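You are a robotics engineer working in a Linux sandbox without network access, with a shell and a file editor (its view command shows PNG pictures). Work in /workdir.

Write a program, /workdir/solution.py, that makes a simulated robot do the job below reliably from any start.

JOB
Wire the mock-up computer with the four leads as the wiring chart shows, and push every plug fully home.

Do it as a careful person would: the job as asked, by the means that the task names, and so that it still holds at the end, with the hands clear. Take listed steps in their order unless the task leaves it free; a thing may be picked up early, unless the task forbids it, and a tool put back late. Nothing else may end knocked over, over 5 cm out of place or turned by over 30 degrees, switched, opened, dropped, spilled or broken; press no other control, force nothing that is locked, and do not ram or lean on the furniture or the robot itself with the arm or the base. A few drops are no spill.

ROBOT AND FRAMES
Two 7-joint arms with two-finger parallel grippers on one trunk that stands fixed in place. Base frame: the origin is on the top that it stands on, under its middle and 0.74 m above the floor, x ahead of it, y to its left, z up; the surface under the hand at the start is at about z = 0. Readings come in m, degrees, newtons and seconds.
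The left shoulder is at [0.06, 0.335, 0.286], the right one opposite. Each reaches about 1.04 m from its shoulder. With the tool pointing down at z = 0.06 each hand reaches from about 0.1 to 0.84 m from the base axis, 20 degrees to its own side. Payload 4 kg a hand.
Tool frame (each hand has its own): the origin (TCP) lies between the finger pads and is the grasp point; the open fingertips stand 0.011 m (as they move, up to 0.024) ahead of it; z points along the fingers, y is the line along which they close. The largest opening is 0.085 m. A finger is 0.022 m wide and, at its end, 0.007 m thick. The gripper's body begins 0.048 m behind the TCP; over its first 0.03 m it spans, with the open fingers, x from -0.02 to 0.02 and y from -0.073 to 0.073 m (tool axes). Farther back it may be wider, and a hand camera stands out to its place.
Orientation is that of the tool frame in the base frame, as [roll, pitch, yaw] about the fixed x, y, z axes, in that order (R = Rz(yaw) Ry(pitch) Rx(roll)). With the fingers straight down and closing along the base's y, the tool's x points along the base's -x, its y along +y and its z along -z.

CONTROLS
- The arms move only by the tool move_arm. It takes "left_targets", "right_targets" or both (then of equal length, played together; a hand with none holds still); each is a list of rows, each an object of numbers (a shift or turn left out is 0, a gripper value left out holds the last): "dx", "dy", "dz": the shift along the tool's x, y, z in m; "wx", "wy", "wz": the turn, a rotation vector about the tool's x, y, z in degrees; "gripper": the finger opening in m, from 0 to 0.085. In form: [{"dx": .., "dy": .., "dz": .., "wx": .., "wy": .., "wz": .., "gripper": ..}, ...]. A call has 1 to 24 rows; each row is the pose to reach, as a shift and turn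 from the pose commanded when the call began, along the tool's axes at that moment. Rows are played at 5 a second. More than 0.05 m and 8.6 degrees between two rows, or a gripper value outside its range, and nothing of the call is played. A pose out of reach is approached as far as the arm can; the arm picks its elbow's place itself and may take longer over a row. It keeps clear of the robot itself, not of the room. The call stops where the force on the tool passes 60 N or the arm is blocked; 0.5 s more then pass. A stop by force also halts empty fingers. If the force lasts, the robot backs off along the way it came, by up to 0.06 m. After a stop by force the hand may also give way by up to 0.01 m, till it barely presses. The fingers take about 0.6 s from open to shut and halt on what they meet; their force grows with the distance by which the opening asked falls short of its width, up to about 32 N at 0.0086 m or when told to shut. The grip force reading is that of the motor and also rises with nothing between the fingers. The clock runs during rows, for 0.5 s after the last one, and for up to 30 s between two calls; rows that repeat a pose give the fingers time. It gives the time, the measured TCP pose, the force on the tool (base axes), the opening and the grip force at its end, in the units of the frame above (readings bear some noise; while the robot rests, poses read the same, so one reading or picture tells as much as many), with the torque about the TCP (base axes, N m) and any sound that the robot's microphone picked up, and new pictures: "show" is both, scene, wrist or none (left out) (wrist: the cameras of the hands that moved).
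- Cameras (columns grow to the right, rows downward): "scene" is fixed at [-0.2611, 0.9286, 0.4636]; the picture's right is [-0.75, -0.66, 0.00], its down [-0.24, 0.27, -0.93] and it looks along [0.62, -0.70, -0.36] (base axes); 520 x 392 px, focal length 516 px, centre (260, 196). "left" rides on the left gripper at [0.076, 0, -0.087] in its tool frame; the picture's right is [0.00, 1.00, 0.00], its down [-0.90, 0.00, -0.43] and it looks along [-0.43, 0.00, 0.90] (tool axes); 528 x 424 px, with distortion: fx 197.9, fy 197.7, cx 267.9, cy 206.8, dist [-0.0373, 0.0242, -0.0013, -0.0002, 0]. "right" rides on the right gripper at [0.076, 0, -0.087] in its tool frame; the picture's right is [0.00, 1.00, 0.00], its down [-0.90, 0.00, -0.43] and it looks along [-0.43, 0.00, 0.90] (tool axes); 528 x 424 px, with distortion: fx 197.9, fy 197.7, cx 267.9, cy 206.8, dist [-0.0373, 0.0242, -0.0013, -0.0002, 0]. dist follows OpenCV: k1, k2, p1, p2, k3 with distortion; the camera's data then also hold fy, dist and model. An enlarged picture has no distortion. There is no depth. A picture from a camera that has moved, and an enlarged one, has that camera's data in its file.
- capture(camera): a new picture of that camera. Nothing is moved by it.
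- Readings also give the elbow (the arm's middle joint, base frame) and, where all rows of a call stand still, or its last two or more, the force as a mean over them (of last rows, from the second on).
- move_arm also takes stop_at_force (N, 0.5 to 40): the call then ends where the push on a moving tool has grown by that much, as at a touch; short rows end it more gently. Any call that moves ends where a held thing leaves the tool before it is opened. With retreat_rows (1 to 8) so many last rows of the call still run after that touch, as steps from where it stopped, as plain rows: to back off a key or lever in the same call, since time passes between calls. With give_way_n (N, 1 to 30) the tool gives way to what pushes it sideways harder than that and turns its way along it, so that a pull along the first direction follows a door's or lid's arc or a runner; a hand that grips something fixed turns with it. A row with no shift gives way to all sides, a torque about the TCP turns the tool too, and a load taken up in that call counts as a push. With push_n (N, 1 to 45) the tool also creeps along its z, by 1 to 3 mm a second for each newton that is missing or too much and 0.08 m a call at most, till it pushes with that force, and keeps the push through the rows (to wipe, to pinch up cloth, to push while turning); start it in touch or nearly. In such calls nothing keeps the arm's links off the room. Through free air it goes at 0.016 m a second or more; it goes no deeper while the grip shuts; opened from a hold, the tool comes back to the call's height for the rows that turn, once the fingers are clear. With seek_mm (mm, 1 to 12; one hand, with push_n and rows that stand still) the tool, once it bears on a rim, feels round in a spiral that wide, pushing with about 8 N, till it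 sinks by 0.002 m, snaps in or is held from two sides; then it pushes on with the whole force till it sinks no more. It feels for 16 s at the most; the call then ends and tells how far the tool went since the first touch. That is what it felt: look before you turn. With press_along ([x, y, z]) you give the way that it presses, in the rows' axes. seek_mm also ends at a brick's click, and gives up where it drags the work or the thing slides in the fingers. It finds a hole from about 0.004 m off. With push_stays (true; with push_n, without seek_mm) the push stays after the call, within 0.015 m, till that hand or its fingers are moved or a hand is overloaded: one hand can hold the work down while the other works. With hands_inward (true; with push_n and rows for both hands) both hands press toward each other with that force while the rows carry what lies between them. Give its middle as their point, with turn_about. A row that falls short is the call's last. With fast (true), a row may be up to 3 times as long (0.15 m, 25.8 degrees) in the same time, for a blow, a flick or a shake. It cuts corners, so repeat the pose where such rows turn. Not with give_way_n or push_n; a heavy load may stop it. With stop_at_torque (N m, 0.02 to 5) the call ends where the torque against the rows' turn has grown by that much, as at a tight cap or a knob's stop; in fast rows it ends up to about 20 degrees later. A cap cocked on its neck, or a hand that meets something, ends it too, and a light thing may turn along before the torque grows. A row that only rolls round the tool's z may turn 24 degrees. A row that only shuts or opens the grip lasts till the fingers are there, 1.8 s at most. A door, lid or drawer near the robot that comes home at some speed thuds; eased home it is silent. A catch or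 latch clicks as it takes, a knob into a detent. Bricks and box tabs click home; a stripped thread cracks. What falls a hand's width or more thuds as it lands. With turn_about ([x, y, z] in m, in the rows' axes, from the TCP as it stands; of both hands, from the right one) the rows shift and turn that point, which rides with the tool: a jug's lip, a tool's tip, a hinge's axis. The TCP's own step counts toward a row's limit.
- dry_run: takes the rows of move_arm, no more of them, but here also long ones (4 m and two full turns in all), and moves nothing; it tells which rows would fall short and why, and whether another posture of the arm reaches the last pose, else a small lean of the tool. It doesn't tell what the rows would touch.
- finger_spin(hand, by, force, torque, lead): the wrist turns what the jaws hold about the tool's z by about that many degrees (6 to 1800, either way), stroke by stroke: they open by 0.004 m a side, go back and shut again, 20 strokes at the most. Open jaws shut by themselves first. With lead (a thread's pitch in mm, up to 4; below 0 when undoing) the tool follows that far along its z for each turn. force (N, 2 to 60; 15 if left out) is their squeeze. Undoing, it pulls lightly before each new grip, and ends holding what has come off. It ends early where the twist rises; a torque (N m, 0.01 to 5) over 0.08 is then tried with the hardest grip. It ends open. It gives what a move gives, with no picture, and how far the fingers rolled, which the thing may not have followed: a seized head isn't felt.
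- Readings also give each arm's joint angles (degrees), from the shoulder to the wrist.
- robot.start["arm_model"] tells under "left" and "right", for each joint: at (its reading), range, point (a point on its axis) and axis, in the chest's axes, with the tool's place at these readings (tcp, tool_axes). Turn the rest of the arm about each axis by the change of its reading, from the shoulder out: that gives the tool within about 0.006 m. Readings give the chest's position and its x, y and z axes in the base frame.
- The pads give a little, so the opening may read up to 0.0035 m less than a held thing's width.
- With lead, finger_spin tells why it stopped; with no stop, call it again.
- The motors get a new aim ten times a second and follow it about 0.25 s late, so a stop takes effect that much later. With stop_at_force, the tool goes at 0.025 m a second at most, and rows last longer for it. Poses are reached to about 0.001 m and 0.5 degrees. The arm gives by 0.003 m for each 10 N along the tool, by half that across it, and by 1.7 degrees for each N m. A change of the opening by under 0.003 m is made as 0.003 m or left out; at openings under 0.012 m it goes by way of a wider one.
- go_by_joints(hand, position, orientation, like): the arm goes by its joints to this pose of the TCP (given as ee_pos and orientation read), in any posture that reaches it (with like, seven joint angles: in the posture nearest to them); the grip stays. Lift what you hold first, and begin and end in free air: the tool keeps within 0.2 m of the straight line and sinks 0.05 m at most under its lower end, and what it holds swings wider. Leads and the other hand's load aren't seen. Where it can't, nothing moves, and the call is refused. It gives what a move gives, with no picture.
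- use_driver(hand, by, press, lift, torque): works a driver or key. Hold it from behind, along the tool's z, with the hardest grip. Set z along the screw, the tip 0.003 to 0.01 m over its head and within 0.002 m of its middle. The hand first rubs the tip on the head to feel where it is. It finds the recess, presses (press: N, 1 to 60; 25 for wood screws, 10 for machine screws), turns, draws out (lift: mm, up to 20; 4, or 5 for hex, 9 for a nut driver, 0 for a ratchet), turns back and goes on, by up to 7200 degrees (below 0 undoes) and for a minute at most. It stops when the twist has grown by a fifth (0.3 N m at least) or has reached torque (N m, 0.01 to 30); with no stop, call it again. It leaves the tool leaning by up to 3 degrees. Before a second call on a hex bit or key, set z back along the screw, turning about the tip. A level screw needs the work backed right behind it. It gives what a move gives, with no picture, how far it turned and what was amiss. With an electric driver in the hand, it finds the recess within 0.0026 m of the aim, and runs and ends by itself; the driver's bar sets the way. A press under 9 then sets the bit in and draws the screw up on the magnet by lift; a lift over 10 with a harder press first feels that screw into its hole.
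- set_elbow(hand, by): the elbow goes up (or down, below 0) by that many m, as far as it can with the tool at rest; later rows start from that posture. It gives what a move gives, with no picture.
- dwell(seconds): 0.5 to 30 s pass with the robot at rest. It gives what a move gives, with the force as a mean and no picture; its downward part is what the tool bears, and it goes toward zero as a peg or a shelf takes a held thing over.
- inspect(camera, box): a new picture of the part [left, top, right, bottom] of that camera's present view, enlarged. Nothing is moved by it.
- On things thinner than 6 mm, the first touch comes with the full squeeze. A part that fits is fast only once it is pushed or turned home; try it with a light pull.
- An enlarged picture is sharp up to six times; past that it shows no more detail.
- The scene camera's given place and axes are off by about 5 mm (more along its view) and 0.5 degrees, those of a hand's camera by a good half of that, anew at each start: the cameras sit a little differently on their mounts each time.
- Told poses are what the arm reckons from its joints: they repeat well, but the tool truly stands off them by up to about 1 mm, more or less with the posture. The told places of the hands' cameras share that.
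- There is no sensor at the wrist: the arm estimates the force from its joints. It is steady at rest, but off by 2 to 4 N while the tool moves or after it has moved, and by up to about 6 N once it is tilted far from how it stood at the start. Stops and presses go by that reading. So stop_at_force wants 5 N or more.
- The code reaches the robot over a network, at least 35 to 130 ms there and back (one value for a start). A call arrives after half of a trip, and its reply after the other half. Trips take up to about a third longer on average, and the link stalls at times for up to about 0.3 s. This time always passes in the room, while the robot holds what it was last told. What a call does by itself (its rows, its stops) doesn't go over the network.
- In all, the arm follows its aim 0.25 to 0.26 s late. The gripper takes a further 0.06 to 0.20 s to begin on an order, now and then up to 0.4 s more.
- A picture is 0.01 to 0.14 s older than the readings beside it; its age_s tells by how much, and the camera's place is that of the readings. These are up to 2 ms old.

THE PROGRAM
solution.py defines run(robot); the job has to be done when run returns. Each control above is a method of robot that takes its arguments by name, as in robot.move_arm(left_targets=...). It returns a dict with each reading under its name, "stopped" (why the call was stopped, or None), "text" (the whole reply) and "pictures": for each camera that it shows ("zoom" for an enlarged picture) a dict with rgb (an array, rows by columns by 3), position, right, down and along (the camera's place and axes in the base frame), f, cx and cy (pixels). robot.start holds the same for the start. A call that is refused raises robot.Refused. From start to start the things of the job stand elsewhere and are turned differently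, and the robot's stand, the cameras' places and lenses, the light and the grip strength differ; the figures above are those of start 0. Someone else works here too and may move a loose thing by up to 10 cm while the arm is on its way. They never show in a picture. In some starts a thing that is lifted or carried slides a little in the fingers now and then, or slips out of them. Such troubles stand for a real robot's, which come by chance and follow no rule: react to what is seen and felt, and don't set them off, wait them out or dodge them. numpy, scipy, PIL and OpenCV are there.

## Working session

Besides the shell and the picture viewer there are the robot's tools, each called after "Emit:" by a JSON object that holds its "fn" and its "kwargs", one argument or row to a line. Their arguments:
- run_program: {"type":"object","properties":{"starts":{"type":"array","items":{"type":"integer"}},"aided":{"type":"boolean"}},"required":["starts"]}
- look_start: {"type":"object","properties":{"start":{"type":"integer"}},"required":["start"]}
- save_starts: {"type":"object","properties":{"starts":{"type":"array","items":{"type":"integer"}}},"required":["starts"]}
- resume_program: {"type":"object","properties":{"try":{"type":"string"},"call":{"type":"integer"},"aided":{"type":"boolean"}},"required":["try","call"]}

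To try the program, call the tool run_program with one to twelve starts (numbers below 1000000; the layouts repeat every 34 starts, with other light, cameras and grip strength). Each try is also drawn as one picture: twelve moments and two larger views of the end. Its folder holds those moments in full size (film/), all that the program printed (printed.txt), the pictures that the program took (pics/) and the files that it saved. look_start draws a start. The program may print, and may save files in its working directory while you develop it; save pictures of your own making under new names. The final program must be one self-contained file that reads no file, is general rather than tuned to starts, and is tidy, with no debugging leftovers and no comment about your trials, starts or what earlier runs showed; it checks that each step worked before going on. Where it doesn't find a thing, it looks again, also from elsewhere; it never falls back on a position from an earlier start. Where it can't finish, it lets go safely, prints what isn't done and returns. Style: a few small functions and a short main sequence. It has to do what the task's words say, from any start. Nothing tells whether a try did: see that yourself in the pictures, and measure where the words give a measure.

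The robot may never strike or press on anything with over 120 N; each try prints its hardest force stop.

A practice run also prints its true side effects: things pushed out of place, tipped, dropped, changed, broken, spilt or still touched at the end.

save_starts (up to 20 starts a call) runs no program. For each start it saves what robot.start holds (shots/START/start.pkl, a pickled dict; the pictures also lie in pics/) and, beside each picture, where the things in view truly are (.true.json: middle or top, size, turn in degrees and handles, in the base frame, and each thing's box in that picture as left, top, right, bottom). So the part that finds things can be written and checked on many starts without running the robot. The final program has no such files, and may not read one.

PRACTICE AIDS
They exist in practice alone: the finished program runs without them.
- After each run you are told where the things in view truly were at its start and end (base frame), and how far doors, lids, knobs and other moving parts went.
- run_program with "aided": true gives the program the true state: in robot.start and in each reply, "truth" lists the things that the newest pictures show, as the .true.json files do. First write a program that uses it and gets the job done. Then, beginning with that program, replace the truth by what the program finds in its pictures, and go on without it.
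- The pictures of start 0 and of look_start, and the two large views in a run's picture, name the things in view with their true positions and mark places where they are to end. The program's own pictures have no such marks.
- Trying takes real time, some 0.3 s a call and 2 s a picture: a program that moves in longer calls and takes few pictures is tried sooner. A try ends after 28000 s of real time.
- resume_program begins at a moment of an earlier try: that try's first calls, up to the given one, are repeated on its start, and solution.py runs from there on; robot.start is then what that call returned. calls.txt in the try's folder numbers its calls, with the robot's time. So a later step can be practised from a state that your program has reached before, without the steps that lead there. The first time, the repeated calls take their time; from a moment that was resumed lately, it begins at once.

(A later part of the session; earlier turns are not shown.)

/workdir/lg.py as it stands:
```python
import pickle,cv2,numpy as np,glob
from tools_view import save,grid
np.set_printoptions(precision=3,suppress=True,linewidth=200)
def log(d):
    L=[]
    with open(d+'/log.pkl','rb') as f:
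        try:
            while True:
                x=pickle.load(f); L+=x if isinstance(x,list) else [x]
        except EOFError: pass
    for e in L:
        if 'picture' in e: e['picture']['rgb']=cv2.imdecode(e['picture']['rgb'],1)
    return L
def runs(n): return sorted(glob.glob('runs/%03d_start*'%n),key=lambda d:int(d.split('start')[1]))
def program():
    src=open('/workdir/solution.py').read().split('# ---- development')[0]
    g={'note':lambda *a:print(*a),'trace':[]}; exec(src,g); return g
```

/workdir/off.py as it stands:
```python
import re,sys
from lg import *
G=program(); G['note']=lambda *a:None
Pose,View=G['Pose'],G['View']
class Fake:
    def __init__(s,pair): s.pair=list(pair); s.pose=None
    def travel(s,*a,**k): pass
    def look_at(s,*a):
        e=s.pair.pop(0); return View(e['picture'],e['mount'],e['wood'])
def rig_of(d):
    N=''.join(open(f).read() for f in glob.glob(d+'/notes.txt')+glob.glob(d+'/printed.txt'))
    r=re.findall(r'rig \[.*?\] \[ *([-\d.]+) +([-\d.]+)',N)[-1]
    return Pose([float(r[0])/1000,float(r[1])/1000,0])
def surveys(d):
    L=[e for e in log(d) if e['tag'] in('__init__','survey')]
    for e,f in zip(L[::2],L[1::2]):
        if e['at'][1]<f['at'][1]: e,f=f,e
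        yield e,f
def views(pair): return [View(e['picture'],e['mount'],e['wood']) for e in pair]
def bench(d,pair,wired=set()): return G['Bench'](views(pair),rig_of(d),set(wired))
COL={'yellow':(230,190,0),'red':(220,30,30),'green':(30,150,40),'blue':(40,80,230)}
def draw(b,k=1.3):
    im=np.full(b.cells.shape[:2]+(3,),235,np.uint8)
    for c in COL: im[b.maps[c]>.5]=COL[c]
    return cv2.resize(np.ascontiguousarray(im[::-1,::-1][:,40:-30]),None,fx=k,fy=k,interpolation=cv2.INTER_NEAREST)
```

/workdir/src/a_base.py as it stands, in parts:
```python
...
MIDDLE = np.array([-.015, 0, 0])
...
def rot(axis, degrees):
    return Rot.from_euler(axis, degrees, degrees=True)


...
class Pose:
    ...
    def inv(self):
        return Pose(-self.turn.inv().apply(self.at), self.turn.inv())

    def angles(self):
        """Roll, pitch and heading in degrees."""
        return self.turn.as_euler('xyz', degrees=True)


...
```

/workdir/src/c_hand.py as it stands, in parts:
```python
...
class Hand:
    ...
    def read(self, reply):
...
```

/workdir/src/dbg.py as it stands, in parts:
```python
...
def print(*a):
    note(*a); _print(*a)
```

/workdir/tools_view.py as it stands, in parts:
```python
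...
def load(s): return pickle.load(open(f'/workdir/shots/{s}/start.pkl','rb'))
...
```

View /workdir/v/s.png

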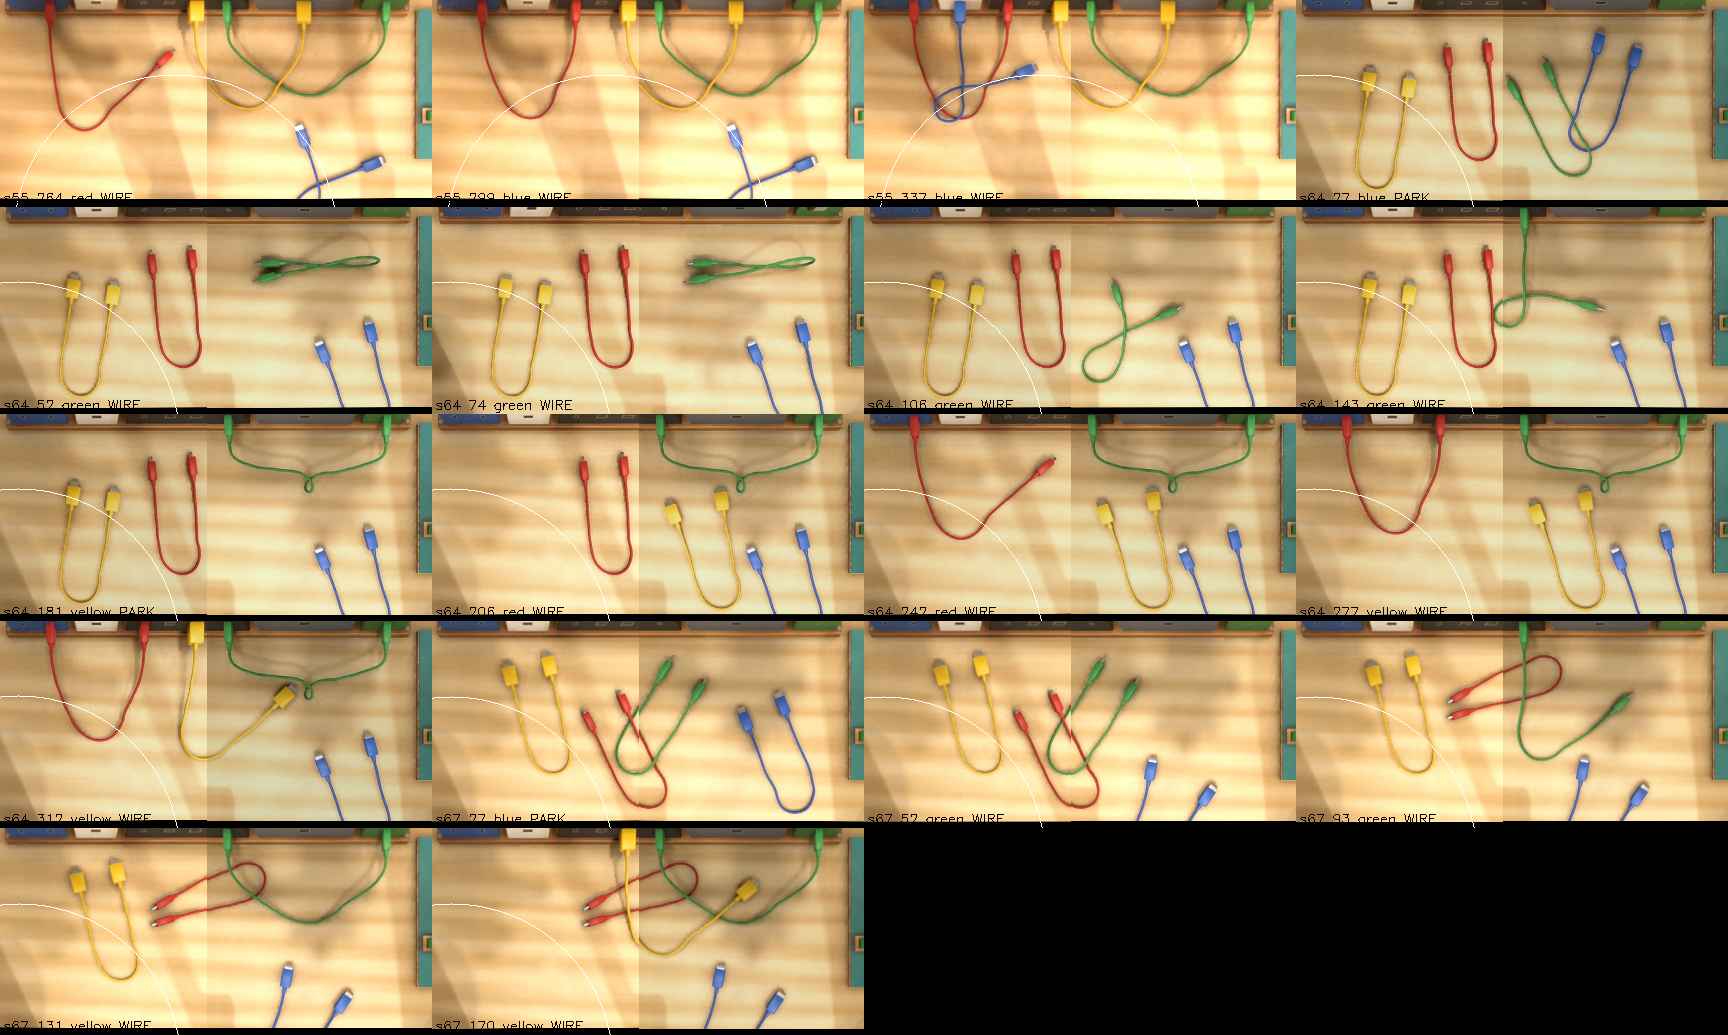

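```bash
cd /workdir && f(){ sed -n "/== .* call $2 /,/== .* call $3 /p" runs/022_start$1/notes.txt | grep -v -E '^(seen|ends)' | cut -c1-150; }; f 48 52 130; f 51 98 183; f 56 52 115; f 55 52 82; f 64 52 106; f 67 206 260
```

```text
== green WIRE call 52 t 113.8 {'green': [], 'red': ['yellow'], 'yellow': ['green', 'red'], 'blue': ['red', 'yellow']}
close green [393. 175.9 5. ] [-7.7 1.6 17.1] 0.83
grasp 0.0 11.0 True (0, 0, 0, 0, 0)
-> connect COMPUTER SOUND 1
took 11.1 [-0.159 0.186 -0.268]
landing [-0.105 -0.165 0. ]
 firm [-0.5 1.1 -0.2] [-0.04 -0.617 -0.055] 0.9
 slid [ 0.9 1. -0.9] [-0.1 -7.7 -0.1] 0.94
aim (0, 0) [0. 0.4 0.3] 0.96
push False 0.7/1(0,0) 1.2/4(0,0) 3.3/5(-1,-3) 4.0/9(-1,0) 6.4/10(-1,1) 6.8/12(-2,2) 6.9/16(1,4) 7.2/21(0,3) 7.1/23(0,2) 7.1/28(1,4) 7.3/31(1,3) 7.7/34
 firm [-0.072 -0.262 -0.453] [-0.069 0.234 -0.198] 0.9
 slid [ 1.1 -0.3 -1.4] [-0.1 -4.1 -0.2] 0.94
aim (0, 1.8) [0. 0.3 0.2] 0.96
push False -0.5/1(0,0) -0.4/6(-2,2) -0.5/11(-1,3) -0.4/15(-1,3) -0.3/20(0,4) -0.5/23(0,3)
 firm [ 0.398 0.175 -0.106] [-0.063 -0.425 0.176] 0.94
 slid [ 1.4 0.1 -0.8] [-0.1 -4.1 0.1] 0.94
aim (0, -1.8) [0. 0.1 0.1] 0.96
push True 0.8/2(0,0) 1.0/5(0,0) 1.1/8(-2,3) 1.3/13(-1,5) 6.9/8(0,1) 7.0/11(0,2) 7.3/15(0,4) 7.7/18(0,3) 8.2/20(-1,1) 8.6/23(0,2) 9.3/26(0,4) 9.6/30(1,
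home? COMPUTER SOUND [-0.311 0.007 0.829] [-0.4 -1.9 -0. ] 0.95
== green WIRE call 130 t 215.1 {'red': ['yellow'], 'yellow': ['red'], 'blue': ['red', 'yellow']}
== green WIRE call 98 t 193.0 {'red': ['yellow'], 'yellow': ['red'], 'blue': ['red', 'yellow']}
close green [ 343.8 -122.8 4.6] [-4.6 1.2 27.3] 0.86
grasp 0.0 11.0 True (0, 0, 0, 0, 0)
-> connect COMPUTER SOUND 1
took 10.8 [-0.175 -0.152 0.002]
 firm [0.183 0.367 0.005] [ 0. -1.3 0.9] 0.84
 slid [0.883 0.41 0.793] [ -0.8 -14.8 1. ] 0.94
aim (0, 0) [ 0. 0.1 -0.3] 0.8
push False 0.8/2(0,0) 1.0/7(-1,3) 1.1/9(-1,1) 1.2/13(1,2) 1.2/16(1,2) 1.3/19(1,2) 1.4/24(1,3)
 firm [ 0.047 -0.419 0.34 ] [ 0. -1.8 -0.1] 0.81
 slid [ 0.4 -0.4 1.5] [ -0.6 -14.2 -0. ] 0.94
aim (0, 1.8) [0. 0.1 0. ] 0.96
push False 0.2/3(0,0) 0.4/8(2,3) 0.4/11(3,1) 0.3/14(0,2) 0.4/17(0,1) 0.5/22(2,3)
 firm [ 0.12 0.091 -0.367] [-0.157 0.349 -0.021] 0.94
 slid [ 0.185 0.092 -0.516] [-0.315 0.019 -0.024] 0.94
aim (0, -1.8) [ 0. 0. -0.1] 0.95
push False 1.2/2(0,0) 2.4/3(0,0) 4.5/5(0,0) 7.5/4(0,0) 7.7/7(0,2) 7.8/10(1,2) 7.7/15(1,3) 7.9/18(1,2) 8.4/21(2,3) 8.8/24(0,1) 9.4/27(1,1) 9.8/30(1,2) 
 firm [-0.303 -0.077 -0.895] [-0.1 1. -0.6] 0.92
 slid [-0.1 -0.1 -1.3] [-0.117 0.719 -0.578] 0.94
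aim (1.5, 0) [ 0. 0.2 -0.2] 0.95
push True 0.3/2(0,0) 1.3/3(0,0) 2.6/4(0,0) 4.1/6(-3,-1) 7.4/5(-2,-2) 8.5/10(0,1) 9.3/12(1,2) 9.7/14(0,2) 13.3/13(0,0)
home? COMPUTER SOUND [-0.453 -0.307 0.578] [-0.6 -1.4 0.5] 0.95
== yellow PARK call 183 t 284.4 {'red': ['yellow'], 'yellow': ['red'], 'blue': ['red', 'yellow']}
== green WIRE call 52 t 116.7 {'green': [], 'red': ['yellow'], 'yellow': ['green'], 'blue': ['red', 'yellow']}
close green [324. 32.1 5.1] [-1.2 1.6 -2.9] 0.85
grasp 0.0 11.0 True (0, 0, 0, 0, 0)
-> connect COMPUTER SOUND 1
took 11.2 [-0.023 0.214 0.106]
landing [-0.105 -0.165 0. ]
 firm [ 0.153 -0.398 0.502] [ 0. -1.5 -0.1] 0.9
 slid [ 1. -0.4 0. ] [ 0. -5.8 0.1] 0.94
aim (0, 0) [ 0.001 -0.3 0. ] 0.97
push False 0.5/0(0,0) 2.0/3(0,0) 3.8/5(0,0) 4.5/7(0,0) 6.8/8(1,0) 6.8/10(0,0) 6.9/14(1,1) 7.8/17(2,2) 8.4/20(1,3) 8.7/23(2,2) 9.5/26(1,2) 9.5/29(2,2) 
 firm [ 0.149 -0.177 -0.388] [-0.033 0.452 -0.031] 0.94
 slid [ 0.9 -0.3 -1. ] [-0.1 -1.7 -0.1] 0.94
aim (0, 1.8) [ 0.001 -0.3 0.1 ] 0.97
push True 0.3/2(0,0) 0.6/5(1,-1) 3.6/3(0,0) 6.8/4(0,0) 7.4/6(1,-2) 8.2/8(1,0) 9.0/11(0,-2) 9.7/15(1,2) 13.5/13(2,0)
home? COMPUTER SOUND [-0.454 -0.193 0.79 ] [-0.4 -1.6 0.1] 0.95
== green WIRE call 115 t 205.2 {'red': ['yellow'], 'yellow': [], 'blue': ['red', 'yellow']}
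== green WIRE call 52 t 117.8 {'green': [], 'red': ['yellow'], 'yellow': ['green'], 'blue': ['red', 'yellow']}
close green [305.6 265.7 4.8] [ 2.4 2. -37.5] 0.8
grasp 0.08 11.0 True (0, -4, 0, 0, 0)
-> connect COMPUTER SOUND 1
took 10.7 [-0.6 1. -0.4]
landing [-0.105 -0.165 0. ]
 firm [ 0.3 1. -0.7] [ 0.013 -0.137 -0.018] 0.76
 slid [ 2. 1. -1.8] [-0. -9.2 -0. ] 0.91
Trying again: the green plug has slid in the fingers.
== green WIRE call 82 t 179.6 {'green': [], 'red': ['yellow'], 'yellow': ['green'], 'blue': ['red', 'yellow']}
== green WIRE call 52 t 113.7 {'green': [], 'red': ['yellow'], 'yellow': ['green', 'red'], 'blue': ['red', 'yellow']}
close green [350. -51.6 4.7] [-2.7 0.5 91.9] 0.92
grasp 3.0 11.0 False (180, 0, 0, 0, 0)
close green [324. -48.8 4.6] [ -4. 12. 100.3] 0.95
grasp 3.8 11.0 False (180, 0, -8, 0, 0)
-> park SPEAKER IN -1
Trying again: something is in the way of the fingers.
== green WIRE call 74 t 151.1 {'green': [], 'red': ['yellow'], 'yellow': ['green', 'red'], 'blue': ['red', 'yellow']}
close green [322.3 -48. 4.6] [-4.6 12. 95.5] 0.96
grasp 3.0 11.0 False (180, 0, 0, 0, 0)
close green [350.1 -51.5 4.5] [-3.6 1.2 91.6] 0.9
grasp 3.0 11.0 False (180, 0, 0, 0, 0)
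-> park COMPUTER SOUND 1
took 11.3 [-0.523 0.001 0.089]
parking cost 0.0
park green [-0.12 -0.07 0.006] [-0.15 -0.15 0.006] 0.0 1
== green WIRE call 106 t 228.5 {'green': [], 'red': ['yellow'], 'yellow': ['green', 'red'], 'blue': ['red', 'yellow']}
== red WIRE call 206 t 363.3 {'red': [], 'blue': ['red']}
close red [288.3 117.9 5.2] [ -2.4 0.3 106.7] 0.92
grasp 3.0 12.0 False (180, 0, 0, 0, 0)
close red [314.9 117.4 5.1] [ -1.4 0.6 119.8] 0.93
grasp 3.0 12.0 False (180, 0, 0, 0, 0)
-> park BATTERY OUT 1
[call 222 stopped: stopped in row 5 (left hand): the force on the tool changed by as much as was asked; the c]
Trying again: something is in the way of the fingers.
== red WIRE call 228 t 401.2 {'red': [], 'blue': ['red']}
close red [317.5 118.6 5.6] [ -0.7 1. 118.4] 0.85
grasp 3.0 12.0 False (180, 0, 0, 0, 0)
close red [288.1 118.1 5.5] [ 1. 0.7 106.8] 0.82
grasp 3.0 12.0 False (180, 0, 0, 0, 0)
-> park COMPUTER POWER -1
took 11.9 [ 0.132 -0.468 -0.381]
parking cost 0.0
park red [-0.12 0.03 0.006] [-0.15 0.11 0.006] 0.0 -1
== red WIRE call 260 t 479.3 {'red': [], 'blue': ['red']}
```

```bash
cd /workdir && python - <<'E'
from off import *
L=[e for e in log('runs/022_start51') if e['tag']=='check_hold' and 98<e['call']<183]
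for e in L[:4]:
    print(e['call'],e['at'],[t for t in e['truth'] if 'green' in t['name'] and 'plug' in t['name']])
E
grep -A16 -E '^2(09|1[0-9]) ' runs/022_start67/moves.txt | sed -n '4,12p' | cut -c1-170; awk '$1>=64 && $1<=72' runs/022_start64/moves.txt | cut -c1-150;  awk '$1>=146 && $1<=151' runs/022_start36/moves.txt | cut -c1-150
```

```text
113 [ 0.355 -0.009  0.056] [{'name': 'green audio plug', 'centre': [0.359, -0.009, 0.033], 'size': [0.011, 0.011, 0.053], 'yaw': -90.0, 'tilt': 109, 'foot_top_z': [0.018, 0.047]}, {'name': 'green audio plug', 'centre': [0.407, -0.241, 0.034], 'size': [0.011, 0.011, 0.053], 'yaw': -90.0, 'tilt': 91, 'foot_top_z': [0.028, 0.04]}]
127 [ 0.356 -0.009  0.056] [{'name': 'green audio plug', 'centre': [0.36, -0.009, 0.033], 'size': [0.011, 0.011, 0.053], 'yaw': -91.0, 'tilt': 108, 'foot_top_z': [0.019, 0.047]}, {'name': 'green audio plug', 'centre': [0.407, -0.241, 0.034], 'size': [0.011, 0.011, 0.053], 'yaw': -90.0, 'tilt': 91, 'foot_top_z': [0.028, 0.04]}]
140 [ 0.36  -0.009  0.058] [{'name': 'green audio plug', 'centre': [0.358, -0.009, 0.035], 'size': [0.011, 0.011, 0.053], 'yaw': -91.0, 'tilt': 94, 'foot_top_z': [0.028, 0.043]}, {'name': 'green audio plug', 'centre': [0.407, -0.241, 0.034], 'size': [0.011, 0.011, 0.053], 'yaw': -90.0, 'tilt': 91, 'foot_top_z': [0.028, 0.04]}]
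161 [ 0.36  -0.009  0.057] [{'name': 'green audio plug', 'centre': [0.358, -0.009, 0.034], 'size': [0.011, 0.011, 0.053], 'yaw': -91.0, 'tilt': 90, 'foot_top_z': [0.028, 0.039]}, {'name': 'green audio plug', 'centre': [0.407, -0.241, 0.034], 'size': [0.011, 0.011, 0.053], 'yaw': -90.0, 'tilt': 91, 'foot_top_z': [0.028, 0.04]}]
215 378 travel<look_closely<choose_end [295 91 114] [0 0 0] q[4 34 -57 122 -139 -46 -88] f[-1 1 0] o85.1  
217 380 travel<look_closely<choose_end [387 41 112] [0 0 0] q[7 44 -54 104 -138 -56 -80] f[-1 1 0] o85.1  
219 387 travel<take [292 104 118] [0 0 -74] q[-6 45 -77 124 -126 -58 -29] f[-1 1 -1] o20.1  
220 388 take [292 104 41] [0 0 -73] q[2 52 -65 128 -111 -50 -39] f[-1 0 1] o20.1  
221 389 take [293 104 42] [0 0 -73] q[2 52 -65 128 -111 -49 -40] f[-1 0 0] o20.1  
222 391 take [293 103 30] [0 0 -73] q[3 53 -62 128 -109 -49 -42] f[-2 0 0] o20.1  stopped in row 5 (left hand): the force on the tool changed by as much as was asked; the
223 393 squeeze<let_go [293 103 30] [0 0 -73] q[3 53 -62 128 -109 -49 -42] f[-2 0 -1] o28.1  
224 394 let_go [292 103 130] [0 0 -73] q[-6 44 -78 122 -128 -60 -27] f[-1 0 0] o28.1  
225 398 travel<survey<look_around [271 266 281] [0 0 0] q[-75 28 -120 119 -156 -76 -53] f[0 1 0] o85.1  
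65 137 travel<take [350 -66 116] [0 -1 -88] q[18 56 -68 92 -125 -70 -9] f[2 0 0] o18.7  
66 138 take [351 -67 41] [0 -1 -88] q[20 62 -62 96 -119 -62 -13] f[2 0 2] o18.7  
67 139 take [351 -66 42] [0 0 -88] q[20 61 -62 96 -119 -62 -14] f[2 1 2] o18.7  
68 141 take [351 -66 29] [0 -1 -88] q[20 63 -61 96 -118 -61 -14] f[3 2 8] o18.7  
69 143 squeeze<let_go [350 -66 29] [0 0 -88] q[20 63 -61 96 -118 -61 -14] f[3 1 2] o26.9  
70 144 let_go [350 -66 128] [0 -1 -88] q[18 54 -67 92 -128 -70 -8] f[2 0 2] o26.9  
71 148 travel<survey<look_around [268 264 281] [0 0 0] q[-77 26 -121 120 -157 -76 -53] f[1 0 1] o85.0  
146 289 put_down<park [380 -239 81] [0 0 0] q[43 68 -55 51 -129 -79 -84] f[0 -2 -1] o21.1  
147 290 travel<put_down<park [359 -185 77] [0 0 0] q[36 63 -56 69 -130 -72 -91] f[3 -2 0] o21.1  
148 291 put_down<park [360 -186 42] [0 0 0] q[37 66 -54 70 -128 -69 -91] f[0 -2 3] o21.1  
149 293 put_down<park [363 -185 37] [0 -1 0] q[36 66 -53 71 -127 -67 -92] f[2 -1 0] o21.1  stopped in row 4 (left hand): the force on the tool changed
150 294 squeeze<let_go [363 -185 37] [0 -1 0] q[36 66 -53 71 -127 -67 -92] f[1 -1 0] o29.5  
151 296 let_go [362 -185 130] [0 -1 0] q[36 59 -56 66 -132 -76 -88] f[2 -1 1] o29.5  
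```

```bash
cd /workdir && cat > hold2.py <<'E'
from off import *
import pickle
R=[]
for d in runs(17)+runs(19)+runs(21)+runs(22):
    try: rig=rig_of(d)
    except: continue
    L=[e for e in log(d) if e['tag']=='check_hold']
    N=[l.strip() for l in open(d+'/notes.txt').read().splitlines()]
    I=[i for i,l in enumerate(N) if l.startswith('firm')]
    for i,e in zip(I,L):
        f,s=[[float(x) for x in re.findall(r'-?\d+\.?\d*',N[k])] for k in (i,i+1)]
        T=[t for t in e['truth'] if 'plug' in t['name'] and np.linalg.norm(np.array(t['centre'])-e['at']+[0,0,.021])<.018]
        if not T: continue
        t=T[0]; c=t['name'].split()[0]
        sock=min(G['LEADS'][c].sockets,key=lambda k:abs(rig.at[1]+G['SOCKET_Y'][k]-e['at'][1]))
        p=N[i+3][:10] if i+3<len(N) and N[i+3].startswith('push') else '-'
        e['picture']['rgb']=np.uint8(e['picture']['rgb'])
        R.append(dict(d=d,c=c,f=f,s=s,t=t,p=p,e=e,sock=sock,rig=(rig.at,)))
pickle.dump(R,open('holds.pkl','wb'))
E
python hold2.py; python - <<'E'
import pickle,numpy as np
R=pickle.load(open('holds.pkl','rb')); print(len(R))
for c in ('green','red','yellow','blue'):
    A=np.array([(90-r['t'].get('tilt',90),r['f'][4],r['s'][4],r['s'][6]-r['f'][6],r['s'][6]) for r in R if r['c']==c])
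    print(c,len(A),'true',np.unique(A[:,0],return_counts=True))
    for k,n in ((1,'firm'),(2,'slid')):
        e=A[:,k]-A[:,0]; print('  ',n,'err mean %.1f sd %.1f max %.1f'%(e.mean(),e.std(),abs(e).max()))
for r in R:
    tp=90-r['t'].get('tilt',90)
    if abs(tp)>3 or abs(r['s'][4]-tp)>4.5 or r['p']!='push True ': print(r['d'][5:],r['c'],'true',tp,'firm %.1f %.2f slid %.1f %.2f'%(r['f'][4],r['f'][6],r['s'][4],r['s'][6]),r['p'])
E
```

```text
251
green 71 true (array([-35., -30., -19., -18.,  -7.,  -5.,  -4.,  -3.,  -2.,  -1.,   0.,
         1.,   3.]), array([ 1,  1,  1,  1,  1,  1,  6,  1, 18, 27, 10,  2,  1]))
   firm err mean 2.7 sd 5.8 max 34.0
   slid err mean 0.6 sd 4.8 max 29.9
red 60 true (array([-30.,  -5.,  -4.,  -2.,  -1.,   0.,   1.]), array([ 1,  2,  1,  4, 34, 16,  2]))
   firm err mean 1.6 sd 4.4 max 35.1
   slid err mean 1.6 sd 3.4 max 22.9
yellow 64 true (array([-15., -13.,  -9.,  -6.,  -5.,  -4.,  -3.,  -2.,  -1.,   0.,   1.]), array([ 2,  1,  2,  1,  1,  4,  3, 12, 21, 14,  3]))
   firm err mean 2.0 sd 3.4 max 18.1
   slid err mean 1.9 sd 6.7 max 30.1
blue 56 true (array([-12.,  -5.,  -4.,  -3.,  -2.,  -1.,   0.]), array([ 1,  1,  4,  1, 14, 21, 14]))
   firm err mean 1.4 sd 1.4 max 8.7
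   slid err mean -0.7 sd 1.5 max 6.3
017_start1 green true -1 firm -0.5 0.92 slid -5.7 0.94 push True 
017_start15 green true -2 firm -0.8 0.79 slid -8.8 0.91 push True 
017_start25 yellow true -4 firm -2.2 0.95 slid -4.5 0.94 push False
019_start1 red true 0 firm -0.6 0.70 slid -9.0 0.65 push True 
019_start12 yellow true -2 firm 0.6 0.52 slid -22.5 0.49 push True 
019_start25 red true -4 firm -1.6 0.82 slid -5.0 0.91 push True 
019_start25 green true -30 firm 1.2 0.48 slid -0.1 0.89 push True 
019_start25 green true -35 firm -1.0 0.34 slid -13.2 0.36 -
019_start25 blue true -1 firm 4.5 0.80 slid 5.3 0.82 push True 
021_start0 yellow true -3 firm -1.8 0.75 slid -2.0 0.86 push False
021_start1 green true 0 firm -0.3 0.92 slid -5.9 0.94 push True 
021_start24 green true -4 firm -1.4 0.92 slid -4.7 0.94 push True 
021_start24 yellow true -13 firm 1.4 0.80 slid 16.6 0.88 push False
021_start24 yellow true -15 firm 1.1 0.77 slid 15.1 0.88 push False
021_start24 yellow true -15 firm 3.1 0.79 slid 13.7 0.80 push True 
021_start24 red true -30 firm 5.1 0.60 slid -7.1 0.91 push True 
021_start24 red true -1 firm 0.1 0.76 slid -5.6 0.81 push True 
021_start24 blue true -4 firm -2.1 0.91 slid -5.3 0.92 push True 
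021_start24 blue true -5 firm -2.1 0.85 slid -6.4 0.92 push True 
021_start25 red true -5 firm -1.6 0.94 slid -2.4 0.94 push True 
021_start25 yellow true -5 firm -3.2 0.92 slid -7.1 0.94 push True 
021_start25 blue true -4 firm -1.6 0.92 slid -5.9 0.92 push True 
022_start36 red true -5 firm -1.8 0.94 slid -3.5 0.94 push True 
022_start36 yellow true -6 firm -2.6 0.95 slid -5.1 0.95 push True 
022_start48 green true -7 firm -0.6 0.90 slid -7.7 0.94 push False
022_start48 green true -4 firm 0.2 0.90 slid -4.1 0.94 push False
022_start48 green true -4 firm -0.4 0.94 slid -4.1 0.94 push True 
022_start48 yellow true -4 firm -1.3 0.95 slid -2.4 0.95 push True 
022_start48 yellow true -9 firm -2.5 0.93 slid -7.9 0.95 push True 
022_start48 blue true -4 firm -2.5 0.92 slid -6.2 0.89 push True 
022_start51 green true -4 firm -0.9 0.94 slid -4.8 0.94 push True 
022_start51 green true -19 firm -1.3 0.84 slid -14.8 0.94 push False
022_start51 green true -18 firm -1.8 0.81 slid -14.2 0.94 push False
022_start51 green true -4 firm 0.3 0.94 slid 0.0 0.94 push False
022_start51 yellow true -4 firm -2.2 0.94 slid -4.1 0.95 push True 
022_start55 green true -2 firm -0.1 0.76 slid -9.2 0.91 -
022_start56 green true -5 firm -1.5 0.90 slid -5.8 0.94 push False
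022_start56 blue true -4 firm -0.4 0.90 slid -3.3 0.93 push True 
022_start57 green true -4 firm -1.5 0.94 slid -3.7 0.92 push True 
022_start64 yellow true -4 firm -1.7 0.95 slid -2.5 0.95 push True 
022_start64 yellow true -9 firm -3.9 0.94 slid -8.3 0.95 push True 
022_start64 blue true -12 firm -3.3 0.84 slid -12.1 0.92 push True 
```

```bash
cd /workdir && cat > t19.py <<'E'
from off import *
import pickle,sys
R=pickle.load(open('holds.pkl','rb')); rot,MIDDLE=G['rot'],G['MIDDLE']
out=[]
for r in R:
    e=r['e']; c=r['c']; rig=Pose(r['rig'][0]); v=View(e['picture'],e['mount'],e['wood'])
    ex=G['socket_pose'](rig,r['sock'])*Pose([-.035-G['LEADS'][c].tip,0,0])
    res=[]
    for p in (0,-15,-30):
        g=ex*Pose(MIDDLE,rot('y',p))*Pose(-MIDDLE)
        plug,fit=G['fit_plug']([v],c,g,(2,1.5,.5,.3,8,1.5),hidden=(-.0265,-.0015)); ch=ex.inv()*plug
        res.append((ch.angles()[1],fit,*((ch(MIDDLE)-MIDDLE)*1000)))
    out.append(res)
pickle.dump(out,open('t19.pkl','wb'))
E
time python t19.py; cat > t19b.py <<'E'
import pickle,numpy as np
R=pickle.load(open('holds.pkl','rb')); O=pickle.load(open('t19.pkl','rb'))
E={}
for r,o in zip(R,O):
    tp=90-r['t'].get('tilt',90); b=max(o,key=lambda x:x[1]+.03*(x is o[0])); E.setdefault(r['c'],[]).append(b[0]-tp)
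    if abs(tp)>6 or abs(b[0]-tp)>3.5: print(r['d'][5:],r['c'],'true',tp,'dz %.0f'%((r['t']['centre'][2]-.034)*1000),' | '.join('%.1f %.2f x%.1f z%.1f'%(x[0],x[1],x[2],x[4]) for x in o),'old %.2f %.2f'%(r['f'][6],r['s'][6]),r['p'][5:])
for c,e in E.items(): print(c,np.median(e).round(1),np.percentile(np.abs(e),[50,90,97]).round(1))
E
python t19b.py
```

```text
017_start25 red true -1 dz -4 4.5 0.48 x-2.8 z-0.3 | 3.2 0.49 x-2.5 z-0.9 | -36.9 0.48 x-1.2 z-1.1 old 0.54 0.51 True 
019_start25 green true -30 dz -2 11.2 0.69 x0.5 z-1.2 | -38.5 0.79 x0.1 z-2.1 | -38.7 0.79 x0.0 z-2.1 old 0.48 0.89 True 
019_start25 green true -35 dz -12 -15.7 0.47 x-3.6 z-0.6 | -19.2 0.50 x-3.4 z-1.4 | -19.0 0.52 x-3.1 z-2.1 old 0.34 0.36 
019_start25 blue true -1 dz -1 6.8 0.81 x-2.7 z-0.3 | -26.7 0.76 x-2.2 z-1.2 | -26.0 0.79 x-2.1 z-1.5 old 0.80 0.82 True 
021_start24 yellow true -13 dz -1 8.9 0.76 x-0.2 z0.6 | -14.1 0.90 x0.3 z-1.9 | -27.3 0.69 x-0.3 z1.2 old 0.80 0.88 False
021_start24 yellow true -15 dz 0 5.1 0.75 x-0.0 z0.6 | -15.0 0.91 x0.2 z-1.0 | -36.0 0.63 x0.3 z-0.4 old 0.77 0.88 False
021_start24 yellow true -15 dz -1 6.4 0.77 x-0.3 z0.2 | -23.5 0.84 x0.0 z-1.1 | -23.6 0.84 x0.0 z-1.1 old 0.79 0.80 True 
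021_start24 red true -30 dz -8 -13.2 0.48 x-2.0 z-0.9 | -14.8 0.51 x-2.5 z-1.6 | -42.7 0.73 x-4.1 z-3.3 old 0.60 0.91 True 
022_start48 green true -7 dz -1 -3.2 0.90 x-0.7 z-0.9 | -4.0 0.92 x-0.6 z-1.1 | -36.7 0.67 x-0.4 z-0.4 old 0.90 0.94 False
022_start48 yellow true -9 dz -3 -5.9 0.95 x-0.6 z-1.9 | -6.1 0.95 x-0.6 z-1.9 | -41.0 0.81 x-1.1 z-0.9 old 0.93 0.95 True 
022_start51 green true -19 dz -1 -6.6 0.88 x0.2 z-1.3 | -8.8 0.92 x0.2 z-1.5 | -34.4 0.79 x-0.1 z-1.1 old 0.84 0.94 False
022_start51 green true -18 dz -1 -7.6 0.88 x1.2 z-1.2 | -8.3 0.92 x1.1 z-1.2 | -33.4 0.79 x0.8 z-0.6 old 0.81 0.94 False
022_start55 blue true 0 dz 0 4.0 0.92 x0.3 z-0.2 | -26.6 0.82 x0.6 z-1.0 | -27.0 0.81 x0.5 z-0.8 old 0.92 0.92 True 
022_start64 yellow true -9 dz -2 -6.1 0.95 x-0.3 z-2.3 | -6.1 0.95 x-0.3 z-2.3 | -47.4 0.80 x-0.7 z-1.3 old 0.94 0.95 True 
022_start64 blue true -12 dz -1 -7.8 0.93 x0.8 z-1.5 | -7.7 0.92 x0.7 z-1.4 | -39.8 0.79 x0.4 z-0.7 old 0.84 0.92 True 
green 1.0 [1.3 3.1 9.6]
yellow 1.0 [1.1 1.9 3.1]
red 1.2 [1.3 2.3 3.2]
blue 0.6 [0.6 2.  4.1]
real	2m11.628s
user	2m6.839s
sys	0m4.903s
```

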